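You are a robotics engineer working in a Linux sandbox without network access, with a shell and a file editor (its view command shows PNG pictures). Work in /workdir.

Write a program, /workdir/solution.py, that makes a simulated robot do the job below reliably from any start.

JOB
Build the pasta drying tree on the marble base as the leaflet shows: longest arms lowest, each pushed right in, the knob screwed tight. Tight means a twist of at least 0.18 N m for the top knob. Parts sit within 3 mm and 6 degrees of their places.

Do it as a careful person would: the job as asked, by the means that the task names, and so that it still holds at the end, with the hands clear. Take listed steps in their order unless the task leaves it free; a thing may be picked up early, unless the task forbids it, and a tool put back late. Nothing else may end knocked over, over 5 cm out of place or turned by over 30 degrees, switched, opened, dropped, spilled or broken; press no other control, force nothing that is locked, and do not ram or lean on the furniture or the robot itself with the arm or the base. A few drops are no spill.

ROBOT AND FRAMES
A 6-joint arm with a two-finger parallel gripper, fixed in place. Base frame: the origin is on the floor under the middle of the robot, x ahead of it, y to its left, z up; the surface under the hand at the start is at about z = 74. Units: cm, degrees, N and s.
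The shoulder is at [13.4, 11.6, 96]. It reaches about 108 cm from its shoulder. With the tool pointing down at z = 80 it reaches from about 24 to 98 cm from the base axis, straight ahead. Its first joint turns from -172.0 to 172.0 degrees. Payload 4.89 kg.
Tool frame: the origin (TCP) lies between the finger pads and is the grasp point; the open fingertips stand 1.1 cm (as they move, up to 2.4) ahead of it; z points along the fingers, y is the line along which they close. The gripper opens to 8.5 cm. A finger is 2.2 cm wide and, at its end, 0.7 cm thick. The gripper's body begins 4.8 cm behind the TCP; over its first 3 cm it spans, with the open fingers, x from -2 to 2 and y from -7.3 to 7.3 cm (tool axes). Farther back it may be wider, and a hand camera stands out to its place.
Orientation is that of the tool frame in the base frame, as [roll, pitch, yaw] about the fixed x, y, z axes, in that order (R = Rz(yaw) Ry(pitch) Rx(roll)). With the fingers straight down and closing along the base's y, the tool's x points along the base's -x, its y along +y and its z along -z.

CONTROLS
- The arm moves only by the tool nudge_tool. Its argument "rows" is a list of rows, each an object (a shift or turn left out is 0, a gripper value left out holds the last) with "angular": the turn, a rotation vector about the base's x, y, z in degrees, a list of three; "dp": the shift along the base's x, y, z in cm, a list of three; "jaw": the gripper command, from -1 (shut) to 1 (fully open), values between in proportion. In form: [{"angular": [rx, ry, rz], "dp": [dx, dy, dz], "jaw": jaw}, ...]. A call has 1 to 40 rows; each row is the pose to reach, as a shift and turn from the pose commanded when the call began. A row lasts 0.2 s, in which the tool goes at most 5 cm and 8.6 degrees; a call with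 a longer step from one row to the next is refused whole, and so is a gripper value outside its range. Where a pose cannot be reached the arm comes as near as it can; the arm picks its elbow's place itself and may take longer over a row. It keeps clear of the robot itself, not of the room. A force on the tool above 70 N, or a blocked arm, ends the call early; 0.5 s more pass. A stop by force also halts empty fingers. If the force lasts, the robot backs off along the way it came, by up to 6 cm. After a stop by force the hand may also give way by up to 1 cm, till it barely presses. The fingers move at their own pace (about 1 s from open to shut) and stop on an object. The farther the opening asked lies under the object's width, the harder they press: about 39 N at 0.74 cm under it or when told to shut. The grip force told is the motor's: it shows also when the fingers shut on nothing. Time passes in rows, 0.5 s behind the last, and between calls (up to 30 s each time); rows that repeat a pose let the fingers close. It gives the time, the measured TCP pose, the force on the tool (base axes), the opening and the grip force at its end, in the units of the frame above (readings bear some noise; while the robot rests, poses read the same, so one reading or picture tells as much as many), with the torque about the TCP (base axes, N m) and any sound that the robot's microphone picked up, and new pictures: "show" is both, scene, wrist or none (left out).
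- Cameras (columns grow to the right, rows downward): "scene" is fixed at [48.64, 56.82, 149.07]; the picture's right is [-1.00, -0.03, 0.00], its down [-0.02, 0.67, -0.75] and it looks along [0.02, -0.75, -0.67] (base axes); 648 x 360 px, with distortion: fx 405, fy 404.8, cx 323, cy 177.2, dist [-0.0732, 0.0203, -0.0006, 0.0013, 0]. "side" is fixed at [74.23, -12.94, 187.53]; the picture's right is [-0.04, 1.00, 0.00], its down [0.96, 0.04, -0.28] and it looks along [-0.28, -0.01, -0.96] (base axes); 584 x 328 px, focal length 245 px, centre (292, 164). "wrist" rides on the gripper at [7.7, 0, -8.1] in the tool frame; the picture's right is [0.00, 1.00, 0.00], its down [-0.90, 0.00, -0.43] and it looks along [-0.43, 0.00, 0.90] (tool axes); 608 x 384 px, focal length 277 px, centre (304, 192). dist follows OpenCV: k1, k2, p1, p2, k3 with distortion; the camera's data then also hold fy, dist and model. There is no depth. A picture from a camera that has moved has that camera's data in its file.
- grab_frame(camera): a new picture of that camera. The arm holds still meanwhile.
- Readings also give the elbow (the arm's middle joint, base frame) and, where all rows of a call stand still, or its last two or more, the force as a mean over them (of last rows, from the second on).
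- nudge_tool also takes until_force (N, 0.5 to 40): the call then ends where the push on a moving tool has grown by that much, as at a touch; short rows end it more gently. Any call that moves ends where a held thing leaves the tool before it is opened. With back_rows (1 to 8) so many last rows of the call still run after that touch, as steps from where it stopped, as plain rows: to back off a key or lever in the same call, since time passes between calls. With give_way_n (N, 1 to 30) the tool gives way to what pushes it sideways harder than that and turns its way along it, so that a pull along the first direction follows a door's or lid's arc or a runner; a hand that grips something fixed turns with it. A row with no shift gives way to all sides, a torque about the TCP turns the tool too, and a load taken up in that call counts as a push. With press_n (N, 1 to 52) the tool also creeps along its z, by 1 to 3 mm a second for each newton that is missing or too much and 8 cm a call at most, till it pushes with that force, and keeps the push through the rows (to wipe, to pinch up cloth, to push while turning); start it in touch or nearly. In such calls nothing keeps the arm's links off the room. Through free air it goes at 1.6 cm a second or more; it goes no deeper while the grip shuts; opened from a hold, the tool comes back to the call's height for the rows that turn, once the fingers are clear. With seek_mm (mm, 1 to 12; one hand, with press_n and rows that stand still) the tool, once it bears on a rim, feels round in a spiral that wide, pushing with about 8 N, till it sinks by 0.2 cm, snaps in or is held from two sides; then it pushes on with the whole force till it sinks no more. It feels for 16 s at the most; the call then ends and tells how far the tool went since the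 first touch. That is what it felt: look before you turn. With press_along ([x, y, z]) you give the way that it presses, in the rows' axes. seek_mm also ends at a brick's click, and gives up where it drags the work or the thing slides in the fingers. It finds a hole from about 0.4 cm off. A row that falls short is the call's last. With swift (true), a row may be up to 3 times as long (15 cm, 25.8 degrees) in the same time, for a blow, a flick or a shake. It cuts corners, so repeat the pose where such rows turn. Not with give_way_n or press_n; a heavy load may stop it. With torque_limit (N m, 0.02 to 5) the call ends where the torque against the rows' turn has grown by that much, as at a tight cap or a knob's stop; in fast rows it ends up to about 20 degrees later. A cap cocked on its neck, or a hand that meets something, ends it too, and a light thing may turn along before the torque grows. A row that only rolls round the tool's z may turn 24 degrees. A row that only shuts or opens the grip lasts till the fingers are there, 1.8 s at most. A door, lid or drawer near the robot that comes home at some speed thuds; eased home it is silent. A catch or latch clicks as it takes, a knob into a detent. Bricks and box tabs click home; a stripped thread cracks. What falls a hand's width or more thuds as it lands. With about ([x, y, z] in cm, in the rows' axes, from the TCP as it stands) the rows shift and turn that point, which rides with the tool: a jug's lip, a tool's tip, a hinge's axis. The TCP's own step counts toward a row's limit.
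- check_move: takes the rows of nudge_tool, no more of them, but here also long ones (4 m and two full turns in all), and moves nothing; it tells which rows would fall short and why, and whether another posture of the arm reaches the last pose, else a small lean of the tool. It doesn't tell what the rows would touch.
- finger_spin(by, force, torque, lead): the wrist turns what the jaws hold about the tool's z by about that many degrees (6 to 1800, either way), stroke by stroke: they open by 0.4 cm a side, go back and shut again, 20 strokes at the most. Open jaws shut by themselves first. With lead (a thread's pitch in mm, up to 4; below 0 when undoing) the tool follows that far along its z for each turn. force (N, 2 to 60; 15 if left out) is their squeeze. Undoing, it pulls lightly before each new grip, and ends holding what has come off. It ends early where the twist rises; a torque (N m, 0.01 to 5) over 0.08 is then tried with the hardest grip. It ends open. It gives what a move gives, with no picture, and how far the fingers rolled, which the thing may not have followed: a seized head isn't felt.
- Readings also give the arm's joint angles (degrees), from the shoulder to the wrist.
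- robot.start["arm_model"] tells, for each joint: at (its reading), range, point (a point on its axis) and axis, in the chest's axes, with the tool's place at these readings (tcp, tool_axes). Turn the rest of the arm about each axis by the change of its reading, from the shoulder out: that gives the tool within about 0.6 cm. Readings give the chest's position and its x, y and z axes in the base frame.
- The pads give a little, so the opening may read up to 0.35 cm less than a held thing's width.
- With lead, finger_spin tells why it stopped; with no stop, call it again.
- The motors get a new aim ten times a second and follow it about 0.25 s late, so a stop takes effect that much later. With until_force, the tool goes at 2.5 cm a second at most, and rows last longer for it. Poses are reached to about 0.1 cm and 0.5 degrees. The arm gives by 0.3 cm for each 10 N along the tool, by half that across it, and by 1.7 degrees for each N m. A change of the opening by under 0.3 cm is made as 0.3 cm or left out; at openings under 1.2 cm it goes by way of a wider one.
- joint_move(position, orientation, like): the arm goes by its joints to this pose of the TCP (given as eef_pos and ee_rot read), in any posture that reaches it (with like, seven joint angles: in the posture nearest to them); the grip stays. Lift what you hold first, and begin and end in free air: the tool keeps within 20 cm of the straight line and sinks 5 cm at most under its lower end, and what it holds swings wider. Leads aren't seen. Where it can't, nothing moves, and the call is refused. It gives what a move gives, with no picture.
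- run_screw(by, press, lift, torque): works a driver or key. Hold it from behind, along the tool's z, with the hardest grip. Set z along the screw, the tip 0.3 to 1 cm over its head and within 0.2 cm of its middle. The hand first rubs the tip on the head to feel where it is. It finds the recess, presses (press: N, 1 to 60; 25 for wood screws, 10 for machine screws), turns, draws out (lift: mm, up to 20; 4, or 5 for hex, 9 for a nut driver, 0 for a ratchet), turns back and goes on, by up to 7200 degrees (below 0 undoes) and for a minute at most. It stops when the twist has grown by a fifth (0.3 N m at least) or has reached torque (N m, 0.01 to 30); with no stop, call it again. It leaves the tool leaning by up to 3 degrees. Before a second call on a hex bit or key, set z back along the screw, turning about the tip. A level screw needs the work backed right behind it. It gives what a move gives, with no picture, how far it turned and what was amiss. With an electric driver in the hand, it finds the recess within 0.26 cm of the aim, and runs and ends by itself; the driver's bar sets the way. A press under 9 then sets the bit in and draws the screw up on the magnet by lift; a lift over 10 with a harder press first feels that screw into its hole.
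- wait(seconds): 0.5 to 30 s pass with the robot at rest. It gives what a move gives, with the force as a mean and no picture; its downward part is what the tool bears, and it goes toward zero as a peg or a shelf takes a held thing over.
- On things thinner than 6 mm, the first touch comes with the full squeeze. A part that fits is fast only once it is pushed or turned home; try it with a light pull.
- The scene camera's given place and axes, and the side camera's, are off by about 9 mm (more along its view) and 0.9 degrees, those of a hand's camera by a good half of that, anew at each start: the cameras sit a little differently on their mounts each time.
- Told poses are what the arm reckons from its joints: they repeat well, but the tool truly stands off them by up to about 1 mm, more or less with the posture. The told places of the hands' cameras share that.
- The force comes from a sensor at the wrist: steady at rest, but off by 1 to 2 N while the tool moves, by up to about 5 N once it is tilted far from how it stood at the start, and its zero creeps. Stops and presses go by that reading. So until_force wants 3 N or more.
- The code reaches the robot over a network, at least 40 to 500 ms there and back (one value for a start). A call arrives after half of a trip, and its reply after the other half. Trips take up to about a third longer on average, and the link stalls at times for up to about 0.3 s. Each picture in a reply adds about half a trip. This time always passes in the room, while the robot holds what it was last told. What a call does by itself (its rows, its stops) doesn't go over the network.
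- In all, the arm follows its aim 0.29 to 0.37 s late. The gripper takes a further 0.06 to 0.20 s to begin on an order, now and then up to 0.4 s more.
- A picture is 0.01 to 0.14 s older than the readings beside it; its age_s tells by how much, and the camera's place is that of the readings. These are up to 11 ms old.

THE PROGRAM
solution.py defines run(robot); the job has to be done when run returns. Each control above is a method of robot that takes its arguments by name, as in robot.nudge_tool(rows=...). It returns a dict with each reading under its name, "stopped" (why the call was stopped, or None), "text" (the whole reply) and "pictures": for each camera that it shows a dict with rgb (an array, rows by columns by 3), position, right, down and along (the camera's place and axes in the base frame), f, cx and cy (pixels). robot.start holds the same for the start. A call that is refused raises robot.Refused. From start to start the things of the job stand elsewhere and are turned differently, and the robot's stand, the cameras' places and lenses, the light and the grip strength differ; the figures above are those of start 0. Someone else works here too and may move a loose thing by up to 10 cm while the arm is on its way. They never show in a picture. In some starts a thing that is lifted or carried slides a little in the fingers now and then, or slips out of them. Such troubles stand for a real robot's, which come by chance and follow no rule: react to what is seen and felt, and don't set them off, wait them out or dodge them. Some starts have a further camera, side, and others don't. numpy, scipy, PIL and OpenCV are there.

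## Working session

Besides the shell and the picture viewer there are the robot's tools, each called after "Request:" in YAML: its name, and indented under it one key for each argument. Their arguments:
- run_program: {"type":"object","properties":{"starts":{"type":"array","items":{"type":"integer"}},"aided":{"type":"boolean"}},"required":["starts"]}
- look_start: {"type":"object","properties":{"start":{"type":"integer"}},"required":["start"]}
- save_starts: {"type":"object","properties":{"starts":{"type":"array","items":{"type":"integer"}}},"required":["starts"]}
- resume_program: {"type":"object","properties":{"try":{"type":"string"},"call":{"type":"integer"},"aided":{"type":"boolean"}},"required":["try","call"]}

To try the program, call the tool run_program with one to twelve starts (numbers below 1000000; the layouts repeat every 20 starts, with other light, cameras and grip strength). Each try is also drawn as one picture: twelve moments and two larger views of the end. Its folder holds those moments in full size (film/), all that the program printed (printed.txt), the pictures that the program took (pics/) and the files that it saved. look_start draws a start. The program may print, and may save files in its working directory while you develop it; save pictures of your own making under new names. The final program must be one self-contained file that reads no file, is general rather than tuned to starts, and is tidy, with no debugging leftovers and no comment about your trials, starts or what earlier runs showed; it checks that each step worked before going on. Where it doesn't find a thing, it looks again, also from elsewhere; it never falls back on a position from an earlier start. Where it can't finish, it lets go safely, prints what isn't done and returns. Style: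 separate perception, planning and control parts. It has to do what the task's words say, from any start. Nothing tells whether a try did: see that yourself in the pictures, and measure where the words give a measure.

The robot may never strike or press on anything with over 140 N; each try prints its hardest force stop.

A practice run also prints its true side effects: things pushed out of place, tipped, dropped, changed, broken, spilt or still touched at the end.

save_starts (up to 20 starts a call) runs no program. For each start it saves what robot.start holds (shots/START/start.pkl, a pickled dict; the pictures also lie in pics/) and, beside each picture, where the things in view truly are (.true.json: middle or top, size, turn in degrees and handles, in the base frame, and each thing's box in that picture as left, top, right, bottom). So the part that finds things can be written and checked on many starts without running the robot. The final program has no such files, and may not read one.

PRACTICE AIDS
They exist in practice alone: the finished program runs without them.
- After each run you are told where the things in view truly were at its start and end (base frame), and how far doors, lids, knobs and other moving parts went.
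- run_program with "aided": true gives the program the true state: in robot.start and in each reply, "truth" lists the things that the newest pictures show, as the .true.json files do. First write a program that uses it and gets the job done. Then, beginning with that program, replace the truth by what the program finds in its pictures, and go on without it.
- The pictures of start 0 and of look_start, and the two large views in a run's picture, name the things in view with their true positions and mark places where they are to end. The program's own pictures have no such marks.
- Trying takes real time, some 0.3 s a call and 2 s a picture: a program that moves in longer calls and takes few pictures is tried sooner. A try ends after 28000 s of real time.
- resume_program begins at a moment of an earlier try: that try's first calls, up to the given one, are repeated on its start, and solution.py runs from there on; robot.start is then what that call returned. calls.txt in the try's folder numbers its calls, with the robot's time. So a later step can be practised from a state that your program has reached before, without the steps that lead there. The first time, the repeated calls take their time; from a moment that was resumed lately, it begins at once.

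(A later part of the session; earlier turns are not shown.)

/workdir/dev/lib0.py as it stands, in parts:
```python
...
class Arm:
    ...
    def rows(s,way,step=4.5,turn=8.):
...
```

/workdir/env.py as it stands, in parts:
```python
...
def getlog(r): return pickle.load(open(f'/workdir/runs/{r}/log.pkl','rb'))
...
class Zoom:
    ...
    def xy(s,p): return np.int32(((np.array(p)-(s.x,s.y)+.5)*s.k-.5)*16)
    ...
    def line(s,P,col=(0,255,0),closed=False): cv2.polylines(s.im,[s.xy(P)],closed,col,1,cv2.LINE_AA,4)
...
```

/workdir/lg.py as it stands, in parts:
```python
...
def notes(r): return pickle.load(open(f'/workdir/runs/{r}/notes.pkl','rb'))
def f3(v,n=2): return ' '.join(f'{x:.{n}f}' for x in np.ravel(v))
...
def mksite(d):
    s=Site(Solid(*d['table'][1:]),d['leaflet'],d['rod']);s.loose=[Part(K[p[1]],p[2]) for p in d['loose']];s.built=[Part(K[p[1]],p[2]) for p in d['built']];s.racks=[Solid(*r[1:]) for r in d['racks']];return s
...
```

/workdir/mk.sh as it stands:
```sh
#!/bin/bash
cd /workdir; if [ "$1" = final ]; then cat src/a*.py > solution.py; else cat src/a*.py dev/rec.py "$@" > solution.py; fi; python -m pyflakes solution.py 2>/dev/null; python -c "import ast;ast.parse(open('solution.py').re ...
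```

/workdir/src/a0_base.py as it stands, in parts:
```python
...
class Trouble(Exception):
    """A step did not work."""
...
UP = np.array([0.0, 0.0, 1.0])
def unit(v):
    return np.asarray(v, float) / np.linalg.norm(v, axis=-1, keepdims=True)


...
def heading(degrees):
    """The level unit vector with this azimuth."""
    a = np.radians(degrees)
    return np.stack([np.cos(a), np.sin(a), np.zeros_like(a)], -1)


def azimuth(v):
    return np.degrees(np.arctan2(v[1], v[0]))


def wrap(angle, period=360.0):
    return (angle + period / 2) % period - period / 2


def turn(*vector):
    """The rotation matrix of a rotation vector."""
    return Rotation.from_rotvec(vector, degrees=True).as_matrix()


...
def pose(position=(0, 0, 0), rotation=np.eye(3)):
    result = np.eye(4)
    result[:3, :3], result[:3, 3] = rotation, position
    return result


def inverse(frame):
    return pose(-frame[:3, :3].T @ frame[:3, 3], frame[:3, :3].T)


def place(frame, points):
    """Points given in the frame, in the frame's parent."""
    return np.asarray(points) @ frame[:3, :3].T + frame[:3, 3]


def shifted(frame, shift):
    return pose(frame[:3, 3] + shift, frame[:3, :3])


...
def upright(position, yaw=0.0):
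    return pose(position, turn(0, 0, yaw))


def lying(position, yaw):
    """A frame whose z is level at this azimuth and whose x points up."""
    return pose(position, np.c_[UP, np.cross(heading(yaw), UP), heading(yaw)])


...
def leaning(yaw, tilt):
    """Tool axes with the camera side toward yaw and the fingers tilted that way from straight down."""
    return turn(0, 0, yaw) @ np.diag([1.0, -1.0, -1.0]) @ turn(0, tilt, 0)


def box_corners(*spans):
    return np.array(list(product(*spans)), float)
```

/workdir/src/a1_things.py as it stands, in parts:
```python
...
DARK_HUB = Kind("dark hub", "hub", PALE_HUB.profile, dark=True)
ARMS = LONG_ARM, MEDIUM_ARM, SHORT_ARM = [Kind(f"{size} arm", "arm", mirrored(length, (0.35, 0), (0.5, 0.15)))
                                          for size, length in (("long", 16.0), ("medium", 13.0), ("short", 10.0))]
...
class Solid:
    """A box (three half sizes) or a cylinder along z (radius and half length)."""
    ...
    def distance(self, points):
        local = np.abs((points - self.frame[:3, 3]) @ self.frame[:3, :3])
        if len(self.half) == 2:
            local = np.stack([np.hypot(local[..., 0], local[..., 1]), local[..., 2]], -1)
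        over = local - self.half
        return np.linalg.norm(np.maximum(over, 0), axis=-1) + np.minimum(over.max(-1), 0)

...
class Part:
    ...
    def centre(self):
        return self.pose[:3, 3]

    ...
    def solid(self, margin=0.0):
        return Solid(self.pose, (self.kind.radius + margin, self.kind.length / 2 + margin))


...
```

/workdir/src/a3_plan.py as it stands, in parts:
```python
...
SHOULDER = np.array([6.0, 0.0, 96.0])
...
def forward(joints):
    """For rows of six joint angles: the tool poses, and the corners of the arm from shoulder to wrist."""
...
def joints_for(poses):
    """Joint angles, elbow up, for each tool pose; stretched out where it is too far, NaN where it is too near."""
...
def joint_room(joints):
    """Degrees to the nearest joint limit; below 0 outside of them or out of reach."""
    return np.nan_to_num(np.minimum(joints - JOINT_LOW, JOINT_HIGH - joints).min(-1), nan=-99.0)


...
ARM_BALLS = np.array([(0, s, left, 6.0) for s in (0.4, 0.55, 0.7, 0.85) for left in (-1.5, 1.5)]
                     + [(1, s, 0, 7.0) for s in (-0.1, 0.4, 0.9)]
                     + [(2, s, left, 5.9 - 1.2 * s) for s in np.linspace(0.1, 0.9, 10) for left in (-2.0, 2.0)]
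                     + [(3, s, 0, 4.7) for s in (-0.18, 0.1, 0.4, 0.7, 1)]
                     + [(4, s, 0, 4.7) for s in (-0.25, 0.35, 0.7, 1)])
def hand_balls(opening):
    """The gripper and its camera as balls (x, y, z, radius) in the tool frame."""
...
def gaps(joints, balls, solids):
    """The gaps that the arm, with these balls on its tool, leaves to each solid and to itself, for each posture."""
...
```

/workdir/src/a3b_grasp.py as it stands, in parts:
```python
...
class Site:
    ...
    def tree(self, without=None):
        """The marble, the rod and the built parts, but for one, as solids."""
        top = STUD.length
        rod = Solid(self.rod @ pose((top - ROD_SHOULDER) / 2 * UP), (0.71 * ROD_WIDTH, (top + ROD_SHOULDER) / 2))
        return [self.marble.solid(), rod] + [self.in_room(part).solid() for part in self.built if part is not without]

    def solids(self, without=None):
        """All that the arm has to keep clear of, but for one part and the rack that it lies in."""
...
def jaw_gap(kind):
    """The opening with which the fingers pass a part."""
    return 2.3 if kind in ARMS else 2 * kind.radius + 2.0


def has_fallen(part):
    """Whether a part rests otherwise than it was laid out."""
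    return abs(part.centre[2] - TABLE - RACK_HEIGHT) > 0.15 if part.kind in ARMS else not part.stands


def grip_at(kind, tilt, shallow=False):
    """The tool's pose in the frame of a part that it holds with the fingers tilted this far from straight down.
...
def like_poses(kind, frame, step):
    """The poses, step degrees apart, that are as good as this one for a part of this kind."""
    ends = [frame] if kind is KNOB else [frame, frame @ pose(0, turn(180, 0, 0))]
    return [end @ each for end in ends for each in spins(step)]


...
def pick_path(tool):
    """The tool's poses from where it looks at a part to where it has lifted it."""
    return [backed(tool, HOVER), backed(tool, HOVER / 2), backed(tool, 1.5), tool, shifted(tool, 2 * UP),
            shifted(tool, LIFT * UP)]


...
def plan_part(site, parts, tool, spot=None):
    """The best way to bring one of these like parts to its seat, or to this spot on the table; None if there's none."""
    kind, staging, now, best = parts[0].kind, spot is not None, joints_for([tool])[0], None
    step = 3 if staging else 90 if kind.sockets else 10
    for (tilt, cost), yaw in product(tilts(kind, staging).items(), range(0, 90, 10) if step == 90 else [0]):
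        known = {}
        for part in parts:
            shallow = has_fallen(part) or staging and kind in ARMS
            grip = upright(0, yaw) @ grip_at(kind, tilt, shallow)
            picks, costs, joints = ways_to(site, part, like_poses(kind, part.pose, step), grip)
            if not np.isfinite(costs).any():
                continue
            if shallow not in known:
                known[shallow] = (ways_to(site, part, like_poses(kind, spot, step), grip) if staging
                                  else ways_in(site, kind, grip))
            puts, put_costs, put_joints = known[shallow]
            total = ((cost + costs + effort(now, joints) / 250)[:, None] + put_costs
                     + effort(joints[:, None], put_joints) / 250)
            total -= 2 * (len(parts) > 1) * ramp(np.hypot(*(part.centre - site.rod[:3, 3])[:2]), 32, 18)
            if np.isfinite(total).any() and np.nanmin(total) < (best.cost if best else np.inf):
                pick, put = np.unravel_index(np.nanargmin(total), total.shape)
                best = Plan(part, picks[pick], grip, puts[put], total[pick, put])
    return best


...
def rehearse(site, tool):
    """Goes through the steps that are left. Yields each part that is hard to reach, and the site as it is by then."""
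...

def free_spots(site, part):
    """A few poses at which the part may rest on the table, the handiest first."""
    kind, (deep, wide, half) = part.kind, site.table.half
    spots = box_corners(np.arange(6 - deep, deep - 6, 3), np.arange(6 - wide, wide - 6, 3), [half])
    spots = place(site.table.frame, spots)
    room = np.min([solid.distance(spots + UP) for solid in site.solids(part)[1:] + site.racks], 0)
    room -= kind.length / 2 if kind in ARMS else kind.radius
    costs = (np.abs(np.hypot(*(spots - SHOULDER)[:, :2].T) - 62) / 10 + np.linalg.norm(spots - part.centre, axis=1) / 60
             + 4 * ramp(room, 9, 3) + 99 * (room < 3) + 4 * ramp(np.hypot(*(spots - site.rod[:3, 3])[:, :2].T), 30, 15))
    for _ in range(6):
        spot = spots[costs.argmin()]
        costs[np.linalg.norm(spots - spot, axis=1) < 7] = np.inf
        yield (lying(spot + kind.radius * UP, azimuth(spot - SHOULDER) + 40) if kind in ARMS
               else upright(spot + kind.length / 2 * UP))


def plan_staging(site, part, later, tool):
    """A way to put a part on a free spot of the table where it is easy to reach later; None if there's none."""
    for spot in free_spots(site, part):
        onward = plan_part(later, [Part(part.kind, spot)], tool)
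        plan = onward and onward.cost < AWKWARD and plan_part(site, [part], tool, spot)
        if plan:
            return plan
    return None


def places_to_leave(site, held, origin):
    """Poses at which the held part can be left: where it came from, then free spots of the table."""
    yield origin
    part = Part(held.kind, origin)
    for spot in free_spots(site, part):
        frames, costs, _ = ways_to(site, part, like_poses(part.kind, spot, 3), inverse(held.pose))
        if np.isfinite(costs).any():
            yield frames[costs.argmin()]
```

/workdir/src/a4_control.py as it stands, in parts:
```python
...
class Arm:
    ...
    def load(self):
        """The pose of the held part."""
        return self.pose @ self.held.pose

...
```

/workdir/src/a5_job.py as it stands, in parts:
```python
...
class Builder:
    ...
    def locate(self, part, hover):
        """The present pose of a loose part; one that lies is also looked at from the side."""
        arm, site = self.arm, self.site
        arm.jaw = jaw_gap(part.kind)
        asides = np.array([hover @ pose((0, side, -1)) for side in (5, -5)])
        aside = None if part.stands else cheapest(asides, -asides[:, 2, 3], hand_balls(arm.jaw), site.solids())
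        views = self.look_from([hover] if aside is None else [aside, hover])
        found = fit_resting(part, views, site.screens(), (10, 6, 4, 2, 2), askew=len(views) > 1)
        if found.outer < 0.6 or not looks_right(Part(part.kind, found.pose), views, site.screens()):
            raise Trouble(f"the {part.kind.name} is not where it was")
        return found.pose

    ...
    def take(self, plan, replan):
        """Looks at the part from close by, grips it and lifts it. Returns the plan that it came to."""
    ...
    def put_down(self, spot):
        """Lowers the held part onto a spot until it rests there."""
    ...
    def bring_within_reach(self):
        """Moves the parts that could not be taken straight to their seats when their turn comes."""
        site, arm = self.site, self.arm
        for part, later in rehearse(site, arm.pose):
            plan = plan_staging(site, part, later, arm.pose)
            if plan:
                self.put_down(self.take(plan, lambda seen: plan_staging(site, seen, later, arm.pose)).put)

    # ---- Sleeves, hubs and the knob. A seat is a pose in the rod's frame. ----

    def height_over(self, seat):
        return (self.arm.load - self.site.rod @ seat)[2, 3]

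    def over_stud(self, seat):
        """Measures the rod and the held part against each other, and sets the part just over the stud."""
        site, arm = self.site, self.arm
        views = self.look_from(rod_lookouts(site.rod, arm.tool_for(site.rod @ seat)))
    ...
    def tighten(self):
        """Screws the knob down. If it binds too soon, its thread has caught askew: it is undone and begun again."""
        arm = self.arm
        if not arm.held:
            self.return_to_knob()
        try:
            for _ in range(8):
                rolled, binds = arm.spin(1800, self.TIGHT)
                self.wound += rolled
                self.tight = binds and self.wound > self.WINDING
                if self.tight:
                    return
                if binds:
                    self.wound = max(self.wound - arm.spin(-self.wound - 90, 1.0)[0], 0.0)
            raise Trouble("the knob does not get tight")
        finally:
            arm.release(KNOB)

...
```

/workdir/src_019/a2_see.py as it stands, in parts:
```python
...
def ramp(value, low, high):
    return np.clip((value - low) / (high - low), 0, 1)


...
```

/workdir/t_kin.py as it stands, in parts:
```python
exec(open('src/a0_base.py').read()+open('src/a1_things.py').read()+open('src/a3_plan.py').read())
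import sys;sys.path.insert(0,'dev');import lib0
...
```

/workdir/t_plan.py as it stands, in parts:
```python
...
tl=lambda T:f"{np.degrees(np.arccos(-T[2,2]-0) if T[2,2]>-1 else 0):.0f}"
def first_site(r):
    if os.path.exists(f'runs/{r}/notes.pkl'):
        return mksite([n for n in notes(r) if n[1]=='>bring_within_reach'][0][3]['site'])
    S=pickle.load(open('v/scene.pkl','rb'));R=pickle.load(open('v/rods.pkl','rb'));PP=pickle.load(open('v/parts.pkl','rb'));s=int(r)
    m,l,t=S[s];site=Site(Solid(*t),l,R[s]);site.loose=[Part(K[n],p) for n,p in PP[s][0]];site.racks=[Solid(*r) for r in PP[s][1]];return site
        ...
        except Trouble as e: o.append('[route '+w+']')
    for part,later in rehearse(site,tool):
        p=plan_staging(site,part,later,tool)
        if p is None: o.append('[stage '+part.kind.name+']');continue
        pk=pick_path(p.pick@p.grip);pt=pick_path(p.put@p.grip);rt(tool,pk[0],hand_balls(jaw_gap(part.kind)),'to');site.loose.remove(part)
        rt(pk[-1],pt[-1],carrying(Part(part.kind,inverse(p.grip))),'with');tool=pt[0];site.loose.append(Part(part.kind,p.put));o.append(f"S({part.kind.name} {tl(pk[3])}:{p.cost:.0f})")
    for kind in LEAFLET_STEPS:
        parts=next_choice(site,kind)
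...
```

```bash
cd /workdir && cat > t10.py <<'E'
from lg import *
def moves(r):
    L=getlog(r);last=None;out=[]
    for i,(n,k,x) in enumerate(L):
        t=[(t['centre'],t['yaw'] if 'yaw' in t else t['turn']) for t in x.get('truth',[]) if 'marble' in t['name']]
        if t and t!=last: out.append((i,t[0]));last=t
    return out
def near(r,calls,limit=9):
    L=getlog(r);N=notes(r)
    for c in calls:
        x=L[c][2];ss=[n for n in N if n[1][0]=='>' and n[0]<=c and n[3]['site']]
        if not ss or 'eef_pos' not in x: continue
        s=mksite(ss[-1][3]['site'])
        T=pose(x['eef_pos'],Rotation.from_euler('xyz',x['ee_rot'],degrees=True).as_matrix());q=joints_for([T]);poses,corners=forward(q)
        link,share,left=ARM_BALLS[:,0].astype(int),ARM_BALLS[:,1:2],ARM_BALLS[:,2:3]
        P=(corners[:,link]*(1-share)+corners[:,link+1]*share+left*heading(q[:,:1]+90))[0];R=ARM_BALLS[:,3]
        D=np.array([so.distance(P)-R for so in s.tree()]);a,b=np.unravel_index(D.argmin(),D.shape)
        if D[a,b]<limit:
            e,f=corners[0,2],corners[0,3];ax=unit(f-e);sd=heading(q[0,0]+90);top=s.rod[:3,3]+1.38*UP-e
            print(r[-3:],c,f3(q,0),'solid',a,'ball',f3(ARM_BALLS[b],1),'gap %.2f'%D[a,b],'top in forearm: s %.2f left %.1f up %.1f'%(top@ax/39.2,top@sd,top@np.cross(ax,sd)))
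if __name__=='__main__':
    for s in range(200,210):
        r=f'023_start{s}';near(r,range(len(getlog(r))),0.6)
E
python t10.py | head -70
```

```text
200 145 -30 69 35 64 128 -36 solid 1 ball 2.0 0.5 2.0 5.4 gap 0.40 top in forearm: s 0.47 left 5.5 up -4.9
200 146 -30 69 35 64 128 -36 solid 1 ball 2.0 0.5 2.0 5.4 gap 0.40 top in forearm: s 0.47 left 5.5 up -5.0
200 207 -19 48 78 90 62 32 solid 1 ball 2.0 0.8 -2.0 4.9 gap -0.41 top in forearm: s 0.83 left -5.6 up -3.3
200 208 -19 48 78 90 63 32 solid 1 ball 2.0 0.8 -2.0 4.9 gap -0.37 top in forearm: s 0.83 left -5.6 up -3.3
201 167 -35 65 43 100 119 -73 solid 1 ball 2.0 0.8 2.0 4.9 gap 0.44 top in forearm: s 0.78 left 7.1 up -2.6
202 36 -19 81 31 159 102 -169 solid 1 ball 2.0 0.8 -2.0 4.9 gap -0.07 top in forearm: s 0.71 left -7.4 up 10.9
202 37 -19 94 8 149 101 -170 solid 1 ball 2.0 0.7 -2.0 5.0 gap -0.47 top in forearm: s 0.69 left -6.8 up 14.5
202 38 -19 93 8 149 101 -170 solid 1 ball 2.0 0.7 -2.0 5.0 gap -0.45 top in forearm: s 0.69 left -6.8 up 14.6
202 39 -19 86 16 148 101 -170 solid 1 ball 2.0 0.7 -2.0 5.0 gap -0.45 top in forearm: s 0.72 left -6.8 up 8.7
202 51 -19 84 18 118 127 -116 solid 1 ball 2.0 0.8 -2.0 4.9 gap -0.48 top in forearm: s 0.73 left -6.8 up 7.8
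202 52 -19 84 18 118 127 -116 solid 1 ball 2.0 0.8 -2.0 4.9 gap -0.48 top in forearm: s 0.73 left -6.8 up 7.7
202 53 -19 80 18 114 127 -116 solid 1 ball 2.0 0.8 -2.0 4.9 gap -0.52 top in forearm: s 0.77 left -6.8 up 2.5
202 56 -21 71 42 151 102 -165 solid 1 ball 2.0 0.9 -2.0 4.8 gap -3.11 top in forearm: s 0.83 left -4.2 up 4.9
202 57 -21 75 41 154 103 -165 solid 1 ball 2.0 0.9 -2.0 4.8 gap -3.09 top in forearm: s 0.77 left -4.2 up 8.9
202 58 -21 76 40 155 103 -165 solid 1 ball 2.0 0.9 -2.0 4.8 gap -3.07 top in forearm: s 0.76 left -4.2 up 9.9
202 59 -21 76 41 155 102 -165 solid 1 ball 2.0 0.9 -2.0 4.8 gap -3.13 top in forearm: s 0.76 left -4.2 up 9.9
202 60 -20 65 56 159 103 -164 solid 1 ball 3.0 -0.2 0.0 4.7 gap -2.30 top in forearm: s 0.89 left -5.4 up 6.7
202 194 -19 70 36 131 107 -147 solid 1 ball 2.0 0.9 -2.0 4.8 gap 0.41 top in forearm: s 0.86 left -7.6 up 1.0
202 195 -19 70 36 131 107 -147 solid 1 ball 2.0 0.9 -2.0 4.8 gap 0.41 top in forearm: s 0.86 left -7.6 up 1.0
202 196 -19 77 27 128 108 -145 solid 1 ball 2.0 0.8 -2.0 4.9 gap -0.28 top in forearm: s 0.80 left -7.2 up 3.7
202 197 -20 83 19 126 108 -146 solid 1 ball 2.0 0.8 -2.0 4.9 gap -1.06 top in forearm: s 0.76 left -6.4 up 6.6
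202 198 -20 83 18 125 108 -146 solid 1 ball 2.0 0.8 -2.0 4.9 gap -1.07 top in forearm: s 0.76 left -6.4 up 6.6
202 199 -20 79 17 120 108 -146 solid 1 ball 2.0 0.8 -2.0 4.9 gap -1.15 top in forearm: s 0.79 left -6.3 up 1.6
203 175 -32 72 56 169 127 -144 solid 4 ball 2.0 0.7 -2.0 5.0 gap 0.29 top in forearm: s 0.71 left -18.0 up 13.6
203 176 -32 72 56 169 127 -144 solid 4 ball 2.0 0.7 -2.0 5.0 gap 0.29 top in forearm: s 0.71 left -18.0 up 13.6
204 179 -26 63 56 80 40 44 solid 1 ball 2.0 0.5 -2.0 5.4 gap 0.28 top in forearm: s 0.46 left -5.1 up -5.1
204 180 -24 63 59 85 39 46 solid 1 ball 2.0 0.5 -2.0 5.4 gap 0.56 top in forearm: s 0.46 left -6.8 up -4.1
204 181 -24 63 59 85 39 46 solid 1 ball 2.0 0.5 -2.0 5.4 gap 0.56 top in forearm: s 0.46 left -6.8 up -4.1
204 313 -25 43 88 88 74 16 solid 15 ball 2.0 0.9 -2.0 4.8 gap -0.03 top in forearm: s 0.84 left -6.2 up -4.6
204 314 -25 43 88 88 74 16 solid 15 ball 2.0 0.9 -2.0 4.8 gap -0.02 top in forearm: s 0.84 left -6.2 up -4.6
206 66 -40 73 48 141 32 112 solid 1 ball 2.0 0.6 -2.0 5.1 gap -0.42 top in forearm: s 0.56 left -7.3 up 5.6
206 67 -40 73 48 140 32 112 solid 1 ball 2.0 0.6 -2.0 5.1 gap -0.41 top in forearm: s 0.57 left -7.3 up 5.5
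```

```bash
cd /workdir && python - <<'E'
from lg import *
N=notes('023_start202')
site=mksite([n for n in N if n[1]=='>bring_within_reach'][0][3]['site'])
part=site.loose[[i for i,p in enumerate(site.loose) if p.centre[0]>108][0]]
sol=site.solids(part);print(sol[19].frame[:3,3],sol[19].half)
site.loose=[p for p in site.loose if p.kind is not DARK_HUB]
sol=site.solids(part);balls=hand_balls(jaw_gap(part.kind));rows=[]
for tilt in range(40,80,2):
  for sh in (0,1):
    grip=grip_at(part.kind,tilt,sh)
    for fr in like_poses(part.kind,part.pose,1):
        T=fr@grip
        if abs(T[2,1])>.1 or T[2,2]>-.2 or abs(azimuth(T[:3,0]+T[:3,2])+38)>12: continue
        P=np.array(pick_path(T));q=joints_for(P);room=joint_room(q).min()
        if room<-1: continue
        g=gaps(q,balls,sol).min(1);rows.append((g[1:].min(),g[0],room,tilt,sh,azimuth(T[:3,0]+T[:3,2]),g[1:].argmin()+1,q[3]))
rows.sort(key=lambda r:-r[0])
for r in rows[:14]: print('gap %.2f table %.2f room %.1f tilt %d sh %d yaw %.0f solid %d'%r[:7],f3(r[7],0))
s=pickle.load(open('shots/2/start.pkl','rb'));print([j['range'] for j in s['arm_model']['joints']] if 'joints' in s['arm_model'] else s['arm_model'])
E
```

```text
[ 86.375 -12.871  76.102] (np.float64(0.5), np.float64(6.5))
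gap 0.83 table 0.91 room 0.1 tilt 50 sh 1 yaw -39 solid 27 -18 95 6 149 106 -166
gap 0.71 table 0.88 room 2.3 tilt 52 sh 1 yaw -39 solid 18 -18 95 8 153 106 -167
gap 0.70 table 0.88 room 4.6 tilt 52 sh 1 yaw -38 solid 18 -18 93 11 154 105 -168
gap 0.61 table 0.91 room 3.0 tilt 50 sh 1 yaw -38 solid 27 -18 94 9 151 105 -167
gap 0.48 table 0.88 room 4.6 tilt 52 sh 1 yaw -37 solid 27 -18 93 12 156 104 -168
gap 0.44 table 0.64 room 1.3 tilt 52 sh 0 yaw -37 solid 27 -19 95 7 153 104 -168
gap 0.41 table 0.93 room -0.2 tilt 48 sh 1 yaw -38 solid 27 -19 94 6 147 104 -167
gap 0.38 table 0.91 room 5.0 tilt 50 sh 1 yaw -37 solid 27 -19 93 11 152 104 -168
gap 0.19 table 0.93 room 2.6 tilt 48 sh 1 yaw -37 solid 27 -19 93 9 148 103 -168
gap 0.18 table 0.88 room 3.8 tilt 52 sh 1 yaw -36 solid 27 -19 92 14 157 103 -169
gap 0.16 table 0.64 room 3.7 tilt 52 sh 0 yaw -36 solid 27 -19 94 10 155 103 -169
gap 0.08 table 0.91 room 4.2 tilt 50 sh 1 yaw -36 solid 27 -19 92 13 153 103 -169
gap 0.04 table 0.65 room 1.8 tilt 50 sh 0 yaw -36 solid 27 -19 94 8 151 103 -169
gap -0.02 table 0.93 room 4.5 tilt 48 sh 1 yaw -36 solid 27 -19 92 11 150 103 -168
{'at': [-31.95, 10.17, 0.0, 100.03, 110.2, 90.02, -32.01], 'range': [[-170.0, 170.0], [-95.0, 112.0], [0.0, 0.0], [2.0, 164.0], [-66.0, 273.0], [-170.0, 170.0], [-175.0, 175.0]], 'point': [[6.0, 0.0, 0.0], [13.3, 11.71, 0.0], [13.3, 11.71, 0.0], [12.74, -3.38, 41.83], [43.95, -22.85, 28.3], [50.67, -12.07, 28.29], [59.16, -17.37, 18.29]], 'axis': [[0.0, 0.0, 1.0], [0.5292, 0.8485, 0.0], [0.0, 0.0, 0.0], [0.5292, 0.8485, 0.0], [-0.5292, -0.8485, 0.0], [-0.8485, 0.5292, 0.0], [-0.0002, -0.0002, -1.0]], 'slides': [False, False, False, False, False, False, False], 'tcp': [59.15, -17.37, 4.09], 'tool_axes': [[-1.0, -0.0009, 0.0002], [-0.0009, 1.0, -0.0002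], [-0.0002, -0.0002, -1.0]]}
```

```bash
cd /workdir && python - <<'E'
import re
def sub(f,a,b):
    s=open(f).read();assert s.count(a)==1,(f,a,s.count(a));open(f,'w').write(s.replace(a,b))
sub('src/a3_plan.py','for left in (-2.0, 2.0)]','for left in (-1.75, 1.75)]')
sub('src/a3b_grasp.py','shallow = has_fallen(part) or staging and kind in ARMS','shallow = has_fallen(part) or staging and kind.family != "sleeve"')
sub('src/a5_job.py','''            raise Trouble(f"the {part.kind.name} is not where it was")
        return found.pose''','''            site.loose.remove(part)
            raise Trouble(f"the {part.kind.name} is not where it was")
        return found.pose''')
sub('src/a5_job.py','''        """Moves the parts that could not be taken straight to their seats when their turn comes."""
        site, arm = self.site, self.arm
        for part, later in rehearse(site, arm.pose):
            plan = plan_staging(site, part, later, arm.pose)
            if plan:
                self.put_down(self.take(plan, lambda seen: plan_staging(site, seen, later, arm.pose)).put)
''','''        """Moves the parts that could not be taken straight to their seats when their turn comes.

        One that is moved may clear the way to another, so there is a second round if need be."""
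        site, arm = self.site, self.arm
        for _ in range(2):
            plans = []
            for part, later in rehearse(site, arm.pose):
                plans.append(plan_staging(site, part, later, arm.pose))
                if plans[-1]:
                    self.put_down(self.take(plans[-1], lambda seen: plan_staging(site, seen, later, arm.pose)).put)
            if all(plans) or not any(plans):
                return
''')
E
export OMP_NUM_THREADS=1 OPENBLAS_NUM_THREADS=1
(timeout 560 python t_plan.py 023_start20{2,1} > v/p1.txt 2>&1 &  timeout 560 python t_plan.py 11 13 > v/p2.txt 2>&1; wait); cat v/p1.txt v/p2.txt; ./mk.sh
```

```text
202 S(pale hub 52:8) S(dark hub 44:4) 60:1 53:4 33:4 45:5 22:7 22r-30:8 53:5 [dark hub noplan] 45:1 33:3 33:4 11:6 53:5 53:3 33:2 45:2 33r15:2 11r-15:8 0:1 | 4 views np2 20
201 S(dark hub 28:2) 60:1 53:4 45:4 45:5 33r15:7 33r-15:7 53:8 53:2 45:1 33:3 33:4 11:6 53:5 53:4 45:-1 45:2 33r15:2 33r-15:2 0:1 | 4 views np1 21
11 S(long arm 4:8) S(short sleeve 20:4) S(short arm 4:5) 60:1 53:5 45:4 22:4 33:6 33:6 60:5 30:10 33:1 22:3 22r15:4 45r-30:5 45:6 30:6 22:1 45:1 33:2 22r-15:5 0:2 | 4 views np1 22
13 S(pale hub 12:4) 60:1 53:5 33:4 45:5 22:5 33r15:6 45:8 30:7 45:0 33:3 11:5 45r30:6 45:6 60:2 33:0 45:1 33r15:2 22r-15:3 0:1 | 4 views np1 19
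```

```bash
cd /workdir && python - <<'E'
import re
def sub(f,a,b):
    s=open(f).read();assert s.count(a)==1,(f,a,s.count(a));open(f,'w').write(s.replace(a,b))
s=open('src/a5_job.py').read();a=s.index('        """Moves the parts that could not be taken');b=s.index('    # ---- Sleeves, hubs and the knob')
s=s[:a]+'''        """Moves the parts that could not be taken straight to their seats when their turn comes."""
        site, arm = self.site, self.arm
        for _ in range(8):
            for part, later in rehearse(site, arm.pose):
                plan = plan_staging(site, part, later, arm.pose)
                if plan:
                    self.put_down(self.take(plan, lambda seen: plan_staging(site, seen, later, arm.pose)).put)
                    break
            else:
                return

'''+s[b:];open('src/a5_job.py','w').write(s)
sub('t_plan.py','''    for part,later in rehearse(site,tool):
        p=plan''','''    for _ in range(8):
      for part,later in rehearse(site,tool):
        p=plan''')
sub('t_plan.py','''{tl(pk[3])}:{p.cost:.0f})")
''','''{tl(pk[3])}:{p.cost:.0f})");break
      else: break
''')
E
export OMP_NUM_THREADS=1 OPENBLAS_NUM_THREADS=1
(timeout 560 python t_plan.py 023_start20{2,5,8} > v/p1.txt 2>&1 &  timeout 560 python t_plan.py 11 13 16 > v/p2.txt 2>&1; wait); cat v/p1.txt v/p2.txt; ./mk.sh
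```

```text
202 S(pale hub 52:8) S(dark hub 44:4) S(dark hub 40:2) S(dark hub 40:2) S(dark hub 40:2) S(dark hub 40:2) S(dark hub 40:2) S(dark hub 40:2) 60:1 53:4 33:4 45:5 22:7 22r-30:8 53:5 [dark hub noplan] 45:1 33:3 33:4 11:6 53:5 53:3 33:2 45:2 33r15:2 11r-15:8 0:1 | 4 views np2 31
205 S(long arm 40:7) S(short sleeve 28:4) 60:0 53:7 45:3 33:5 45:6 22:8 60:5 45:4 33:-0 45:4 33:5 22:5 60:4 53:3 45:0 45:1 33:2 22r-15:3 0:1 | 4 views np0 22
208 S(short sleeve 8:5) S(knob 28:1) 60:1 53:7 33:4 45:5 45:6 33r-15:7 53:6 53:2 45:-0 45:4 33:4 22r30:7 60:6 45:3 45:1 33:1 33:2 33r-15:3 0:4 | 4 views np1 30
11 S(long arm 4:8) S(short sleeve 20:4) S(dark hub 20:3) S(short arm 4:5) 60:1 53:5 45:4 22:4 33:6 33:6 60:5 30:6 33:1 22:3 22r15:4 45r-30:5 45:6 30:6 22:1 45:1 33:2 22r-15:5 0:2 | 4 views np1 31
13 S(pale hub 12:4) 60:1 53:5 33:4 45:5 22:5 33r15:6 45:8 30:7 45:0 33:3 11:5 45r30:6 45:6 60:2 33:0 45:1 33r15:2 22r-15:3 0:1 | 4 views np1 22
16 S(pale hub 12:3) 60:1 53:5 45:4 45:5 33r15:7 22r-15:7 60:5 45:4 45:-0 33:4 11:6 22r-45:7 [short sleeve missing] 53:3 45:1 45:2 22r-15:2 22r15:3 0:1 | 4 views np1 20
```

```bash
cd /workdir && cat > t16.py <<'E'
from lg import *
N=notes('023_start202')
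site=mksite([n for n in N if n[1]=='>bring_within_reach'][0][3]['site']);tool=pose([51,-13,114],leaning(180,0))
for i in range(3):
    for part,later in rehearse(site,tool):
        p=plan_staging(site,part,later,tool)
        print(part.kind.name,f3(part.centre,1),'->',f3(p.put[:3,3],1),'yaw %.0f'%azimuth(p.put[:3,0]),f3(p.put[:3,2]))
        if part.kind is DARK_HUB:
            print([ (y,(lambda q:q and round(q.cost,1))(plan_part(later,[Part(part.kind,upright(p.put[:3,3],y))],tool))) for y in range(0,90,10)])
            print([ (y,(lambda q:q and round(q.cost,1))(plan_part(later,[Part(part.kind,upright(p.put[:3,3],y)@pose(0,turn(180,0,0)))],tool))) for y in range(0,90,30)])
        site.loose.remove(part);site.loose.append(Part(part.kind,p.put));break
print(site.rod[:3,3],azimuth(site.rod[:3,0]))
E
python t16.py
```

```text
pale hub 108.6 -26.9 75.2 -> 16.3 -62.2 75.2 yaw 144 0.00 0.00 1.00
dark hub 95.9 -33.3 75.2 -> 101.5 -29.0 75.2 yaw -66 0.00 0.00 1.00
[(0, np.float64(8.7)), (10, np.float64(8.7)), (20, np.float64(8.7)), (30, np.float64(8.6)), (40, np.float64(8.5)), (50, np.float64(8.6)), (60, np.float64(8.6)), (70, np.float64(8.6)), (80, np.float64(8.7))]
[(0, np.float64(8.7)), (30, np.float64(8.6)), (60, np.float64(8.6))]
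dark hub 101.5 -29.0 75.2 -> 101.5 -29.0 75.2 yaw -66 0.00 0.00 1.00
[(0, np.float64(9.5)), (10, np.float64(9.5)), (20, np.float64(9.5)), (30, np.float64(9.4)), (40, np.float64(9.4)), (50, np.float64(9.4)), (60, np.float64(9.4)), (70, np.float64(9.5)), (80, np.float64(9.5))]
[(0, np.float64(9.5)), (30, np.float64(9.4)), (60, np.float64(9.4))]
[ 71.658 -30.21  100.7  ] -0.5
```

```bash
cd /workdir && cat > t16.py <<'E'
from lg import *
N=notes('023_start202')
site=mksite([n for n in N if n[1]=='>bring_within_reach'][0][3]['site']);tool=pose([51,-13,114],leaning(180,0))
im=np.full((700,700,3),255,np.uint8);xy=lambda p:(int(350-p[1]*4-100),int(600-p[0]*4.5)) if 0 else (int(200-p[1]*4.5),int(620-p[0]*4.5))
g=box_corners(np.arange(0,135,.5),np.arange(-110,45,.5),[75.0])
for s,col in [(Solid(shifted(site.table.frame,2*UP),site.table.half),(220,220,220))]+[(s,(150,100,50)) for s in site.solids()[4:]]:
    for p in g[s.distance(g)<.5]: cv2.circle(im,xy(p),2,col,-1)
cv2.circle(im,xy(SHOULDER),8,(0,0,0),-1)
for part,later in rehearse(site,tool):
    for spot in free_spots(site,part):
        t=time.time();q=plan_part(later,[Part(part.kind,spot)],tool);print(part.kind.name,f3(spot[:3,3],1),q and round(q.cost,1),round(time.time()-t,1))
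        cv2.circle(im,xy(spot[:3,3]),8,(255,0,0) if part.kind.dark else (0,160,0),2)
cv2.imwrite('v/a.png',im[...,::-1])
E
python t16.py
```

```text
pale hub 107.9 -22.7 75.2 None 0.1
pale hub 16.3 -62.2 75.2 4.2 0.3
pale hub 80.5 0.9 75.2 3.6 0.3
pale hub 26.9 -72.9 75.2 4.8 0.3
pale hub 112.2 -14.2 75.2 None 0.0
pale hub 86.9 7.2 75.2 2.6 0.3
dark hub 16.3 -62.2 75.2 2.8 0.3
dark hub 80.5 0.9 75.2 2.6 0.4
dark hub 26.9 -72.9 75.2 3.4 0.3
dark hub 97.2 -37.4 75.2 None 0.1
dark hub 112.2 -10.0 75.2 None 0.0
dark hub 86.9 7.2 75.2 2.8 0.3
```

View /workdir/v/a.png

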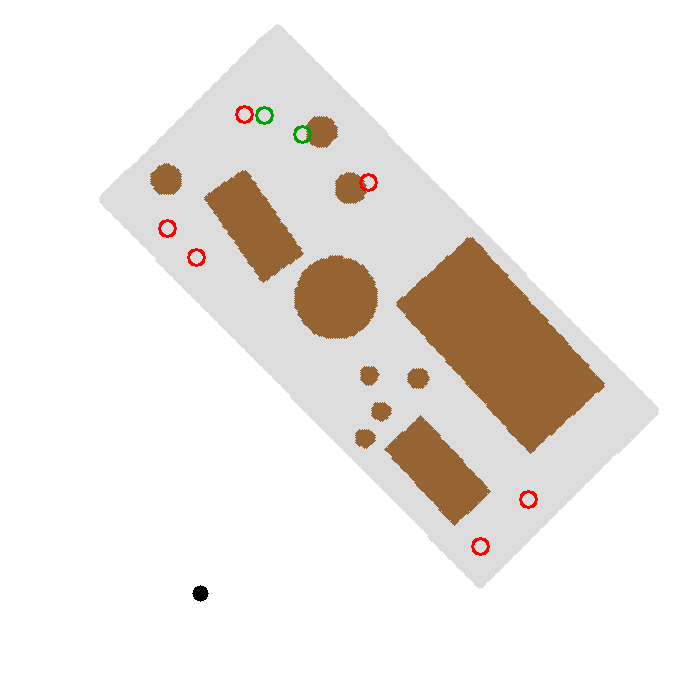

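```bash
cd /workdir && python - <<'E'
s=open('src/a3b_grasp.py').read();a=s.index('def plan_staging');b=s.index('def places_to_leave')
s=s[:a]+'''def plan_staging(site, part, later, tool):
    """A way to put a part on a free spot of the table where it is easier to reach later; None if there's none."""
    def later_cost(resting):
        plan = plan_part(later, [resting], tool)
        return plan.cost if plan else np.inf

    limit = later_cost(part) - 1.5
    spots = [(later_cost(Part(part.kind, spot)) + 0.2 * rank, spot) for rank, spot in enumerate(free_spots(site, part))]
    plans = (plan_part(site, [part], tool, spot) for cost, spot in sorted(spots, key=lambda each: each[0])
             if cost < limit)
    return next(filter(None, plans), None)


'''+s[b:];s=s.replace('    for _ in range(6):\n        spot = spots','    for _ in range(10):\n        spot = spots');open('src/a3b_grasp.py','w').write(s)
E
export OMP_NUM_THREADS=1 OPENBLAS_NUM_THREADS=1
(timeout 560 python t_plan.py 023_start20{2,5,8,1,3,4} > v/p1.txt 2>&1 &  timeout 560 python t_plan.py 11 13 16 18 023_start20{6,9} > v/p2.txt 2>&1; wait); cat v/p1.txt v/p2.txt; ./mk.sh
```

```text
202 S(pale hub 52:8) S(dark hub 32:3) 60:0 53:5 33:4 45:5 22:7 22r-30:8 53:5 53:3 33:1 33:3 33:4 11:6 53:5 60:2 33:2 33:2 33r15:2 11r-15:8 0:1 | 4 views np2 26
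205 S(long arm 40:7) S(short sleeve 28:4) 60:0 53:7 45:3 33:5 45:6 22:8 60:5 45:4 33:-0 45:4 33:5 22:5 60:4 53:3 45:0 45:1 33:2 22r-15:3 0:1 | 4 views np0 20
208 S(short sleeve 8:5) S(knob 16:1) 60:1 53:6 33:4 45:5 45:6 33r-15:7 53:6 53:2 45:-0 45:4 33:4 22r30:7 60:6 45:3 45:1 33:1 33:2 33r-15:3 0:1 | 4 views np1 30
201 S(dark hub 28:2) 60:1 53:4 45:4 45:5 33r15:7 33r-15:7 53:8 53:2 45:1 33:3 33:4 11:6 53:5 53:4 45:-1 45:2 33r15:2 33r-15:2 0:1 | 4 views np1 24
203 60:1 53:9 45:4 45:5 33r-15:6 22r30:8 53:9 45:3 33:1 33:4 45:4 11r-15:6 45:5 53:3 33:1 45:2 33r-15:2 22r30:4 0:1 | 4 views np2 15
204 S(knob 28:1) 60:0 53:9 45:3 45:6 33:6 33:6 53:5 53:2 33:1 45:3 33:4 33r-60:7 45:5 45:3 45:1 45:1 33:2 33r-15:3 0:1 | 4 views np0 23
11 S(long arm 4:8) S(short sleeve 20:4) S(dark hub 12:2) [stage short arm] 60:1 53:5 45:4 22:4 33:6 33:6 60:5 53:3 33:1 22:3 22r15:4 45r-30:5 45:6 30:6 22:1 45:1 33:2 [short arm noplan] 0:2 | 4 views np1 27
13 S(pale hub 12:4) 60:1 53:5 33:4 45:5 22:5 33r15:6 45:8 30:7 45:0 33:3 11:5 45r30:6 45:6 60:2 33:0 45:1 33r15:2 22r-15:3 0:1 | 4 views np1 21
16 S(pale hub 12:3) 60:1 53:5 45:4 45:5 33r15:7 22r-15:7 60:5 45:4 45:-0 33:4 11:6 22r-45:7 [short sleeve missing] 53:3 45:1 45:2 22r-15:2 22r15:3 0:1 | 4 views np1 20
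18 60:1 53:4 33:4 45:6 45:6 33r-15:7 45:9 60:2 45:1 45:4 22:4 45r45:7 60:4 45:4 22:1 45:1 45:2 33:2 0:3 | 4 views np0 19
206 S(knob 28:1) 60:1 53:4 45:4 45:5 33:5 33:6 53:6 53:3 45:-0 33:4 33:4 22:5 45:6 45:4 33:1 22:1 45:2 33r15:2 0:1 | 4 views np0 20
209 S(knob 28:1) 60:1 53:5 33:4 45:5 33:6 22:7 53:8 45:4 33:1 45:4 22r15:5 45r-15:5 60:5 60:3 33:1 33:1 33:2 22r-15:3 0:1 | 4 views np0 21
```

```bash
cd /workdir && cat > t16.py <<'E'
from lg import *
exec(open('t_plan.py').read().split('for s in sys.argv')[0])
site=first_site(sys.argv[1]);tool=pose([51,-13,114],leaning(180,0))
im=np.full((700,700,3),255,np.uint8);xy=lambda p:(int(350-p[1]*4.5),int(620-p[0]*4.5))
for i in range(6):
  for part,later in rehearse(site,tool):
    p=plan_staging(site,part,later,tool)
    print(part.kind.name,f3(part.centre,1),'->',p and f3(p.put[:3,3],1))
    if p: site.loose.remove(part);site.loose.append(Part(part.kind,p.put));cv2.line(im,xy(part.centre),xy(p.put[:3,3]),(0,0,255));break
    cv2.circle(im,xy(part.centre),4,(255,0,255),-1);bad=part
    for spot in free_spots(site,part):
        q=plan_part(later,[Part(part.kind,spot)],tool);r=plan_part(site,[part],tool,spot);print('  ',f3(spot[:3,3],1),q and round(q.cost,1),r and round(r.cost,1))
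        cv2.circle(im,xy(spot[:3,3]),8,(255,0,0),2)
  else: break
g=box_corners(np.arange(0,135,.5),np.arange(-80,75,.5),[75.8]);ov=im.copy()
for s,col in [(Solid(shifted(site.table.frame,2*UP),site.table.half),(220,220,220))]+[(s,(150,100,50) if len(s.half)==3 else (200,170,0)) for s in site.solids()[4:]]:
    for p in g[s.distance(g)<.1]: cv2.circle(im,xy(p),2,col,-1)
im=np.where((ov<255).any(-1,keepdims=True),ov,im).copy()
cv2.circle(im,xy(SHOULDER),8,(0,0,0),-1)
cv2.imwrite('v/a.png',im[...,::-1])
E
python t16.py 11
```

```text
long arm 76.7 -16.2 76.1 -> 91.4 10.8 74.5
short sleeve 75.4 -39.5 75.8 -> 16.4 -62.6 75.8
short arm 75.6 -19.2 76.1 -> 29.0 -75.5 74.5
```

View /workdir/v/a.png

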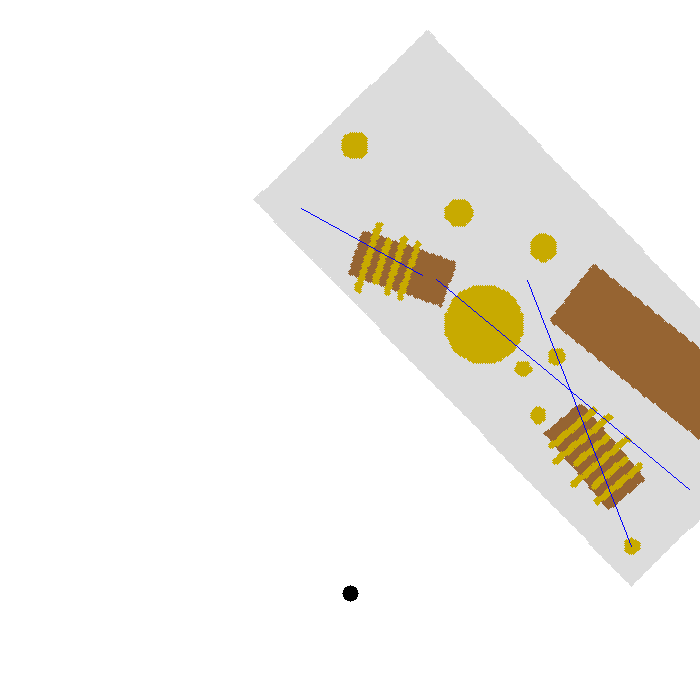

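```bash
cd /workdir && python - <<'E'
s=open('src/a3b_grasp.py').read();a=s.index('def free_spots');b=s.index('def plan_staging')
s=s[:a]+'''def free_spots(site, part):
    """A few poses at which the part may rest on the table, the handiest first."""
    kind, (deep, wide, half) = part.kind, site.table.half
    lies = kind in ARMS
    grid = box_corners(np.arange(-deep, deep, 2), np.arange(-wide, wide, 2), [half], range(0, 180, 30) if lies else [0])
    spots, yaws = place(site.table.frame, grid[:, :3]), grid[:, 3]
    axes = spots + lies * kind.length * np.linspace(-0.5, 0.5, 7)[:, None, None] * heading(yaws)
    room = np.min([solid.distance(axes + UP).min(0) for solid in site.solids(part)[1:] + site.racks], 0) - kind.radius
    to_edge = ((deep, wide) - np.abs(place(inverse(site.table.frame), axes)[..., :2])).min((0, 2))
    costs = (np.abs(np.hypot(*(spots - SHOULDER)[:, :2].T) - 62) / 10 + np.linalg.norm(spots - part.centre, axis=1) / 60
             + 4 * ramp(np.hypot(*(spots - site.rod[:3, 3])[:, :2].T), 30, 15) + 4 * ramp(room, 9, 3)
             + 2 * ramp(to_edge, 10, 5))
    costs[(room < 3) | (to_edge < 5)] = np.inf
    for _ in range(12):
        best = costs.argmin()
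        if np.isfinite(costs[best]):
            yield (lying(spots[best] + kind.radius * UP, yaws[best]) if lies
                   else upright(spots[best] + kind.length / 2 * UP))
        costs[np.linalg.norm(spots - spots[best], axis=1) < 6] = np.inf


'''+s[b:];open('src/a3b_grasp.py','w').write(s)
E
export OMP_NUM_THREADS=1 OPENBLAS_NUM_THREADS=1
(timeout 560 python t_plan.py 023_start20{2,5,8,1,4} > v/p1.txt 2>&1 &  timeout 560 python t_plan.py 11 13 16 15 023_start20{6,9} > v/p2.txt 2>&1; wait); cat v/p1.txt v/p2.txt; ./mk.sh
```

```text
202 S(pale hub 52:8) S(dark hub 32:3) 60:0 53:4 33:4 45:5 22:7 22r-30:8 53:5 45:3 45:1 33:3 33:4 11:6 53:5 60:2 33:2 33:2 33r15:2 11r-15:8 0:1 | 4 views np2 23
205 [stage long arm] S(short sleeve 28:4) 60:0 53:7 45:4 33:6 45:6 22:8 60:5 45:4 33:-0 45:4 33:5 22:5 60:4 53:3 45:0 45:1 33:2 22r-15:3 0:1 | 4 views np0 20
208 S(short sleeve 8:5) S(knob 20:1) 60:1 53:7 33:4 45:5 45:6 33r-15:7 53:6 53:2 45:-0 45:4 33:4 22r30:7 60:6 45:3 45:1 33:1 33:2 33r-15:3 0:2 | 4 views np1 33
201 S(dark hub 28:2) 60:1 53:4 45:4 45:5 33r15:7 33r-15:7 53:8 60:2 45:1 33:3 33:4 11:6 53:5 53:4 45:-1 45:2 33r15:2 33r-15:2 0:1 | 4 views np1 25
204 S(knob 28:1) 60:1 53:9 45:3 45:6 33:6 33:6 60:5 53:2 33:1 45:3 33:4 33r-60:7 45:5 45:3 45:1 45:1 33:2 33r-15:3 0:1 | 4 views np0 27
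11 S(long arm 24:10) S(short sleeve 16:4) S(dark hub 12:2) S(short arm 4:5) 60:1 53:6 33:4 22:4 33:6 45:6 53:5 45:3 33:1 22:3 22r15:4 45r-30:5 45:6 30:6 22:1 45:1 33:2 22r-15:5 0:2 | 4 views np1 32
13 S(pale hub 12:4) 60:1 53:5 33:4 45:5 22:5 33r15:6 45:8 30:7 45:0 33:3 11:5 45r30:6 45:6 60:2 33:0 45:1 33r15:2 22r-15:3 0:1 | 4 views np1 23
16 S(pale hub 12:3) 60:1 53:5 45:4 45:5 33r15:7 22r-15:7 60:5 45:4 45:-0 33:4 11:6 22r-45:7 [short sleeve missing] 45:4 45:1 45:2 22r-15:2 22r15:3 0:1 | 4 views np1 21
15 S(short sleeve 28:5) [long sleeve missing] 60:3 45:4 33:5 45:6 33r15:7 60:4 53:3 45:1 33:4 45:4 11:7 60:5 60:2 45:1 45:2 33r-15:2 22:3 0:1 | 4 views np1 23
206 S(knob 28:1) 60:1 53:4 45:4 45:5 33:5 33:6 53:6 53:3 45:-0 33:4 33:4 22:5 45:6 45:4 33:1 22:1 45:2 33r15:2 0:1 | 4 views np0 24
209 S(knob 28:1) 60:1 53:5 33:4 45:5 33:6 22:7 53:8 45:4 33:1 45:4 22r15:5 45r-15:5 60:5 60:3 33:1 33:1 33:2 22r-15:3 0:1 | 4 views np0 23
```

```bash
cd /workdir && python - <<'E'
def sub(f,a,b):
    s=open(f).read();assert s.count(a)==1,(f,a,s.count(a));open(f,'w').write(s.replace(a,b))
sub('src/a3b_grasp.py','''             + 2 * ramp(to_edge, 10, 5))''','''             + 2 * ramp(to_edge, 10, 5) + lies * np.abs(wrap(yaws - azimuth((spots - SHOULDER).T) - 40, 180)) / 60)''')
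E
export OMP_NUM_THREADS=1 OPENBLAS_NUM_THREADS=1
(timeout 560 python t_plan.py 023_start205 > v/p1.txt 2>&1 &  timeout 560 python t_plan.py 11 > v/p2.txt 2>&1; wait); cat v/p1.txt v/p2.txt; ./mk.sh
```

```text
205 S(long arm 40:7) S(short sleeve 28:4) 60:0 53:7 45:3 33:5 45:6 22:8 60:5 45:4 33:-0 45:4 33:5 22:5 60:4 53:3 45:0 45:1 33:2 22r-15:3 0:1 | 4 views np0 19
11 S(long arm 20:9) S(short sleeve 16:4) S(dark hub 12:2) S(short arm 4:5) 60:1 53:6 33:4 22:4 33:6 45:6 53:5 45:3 33:1 22:3 22r15:4 45r-30:5 45:6 30:6 22:1 45:1 33:2 22r-15:5 0:2 | 4 views np1 28
```

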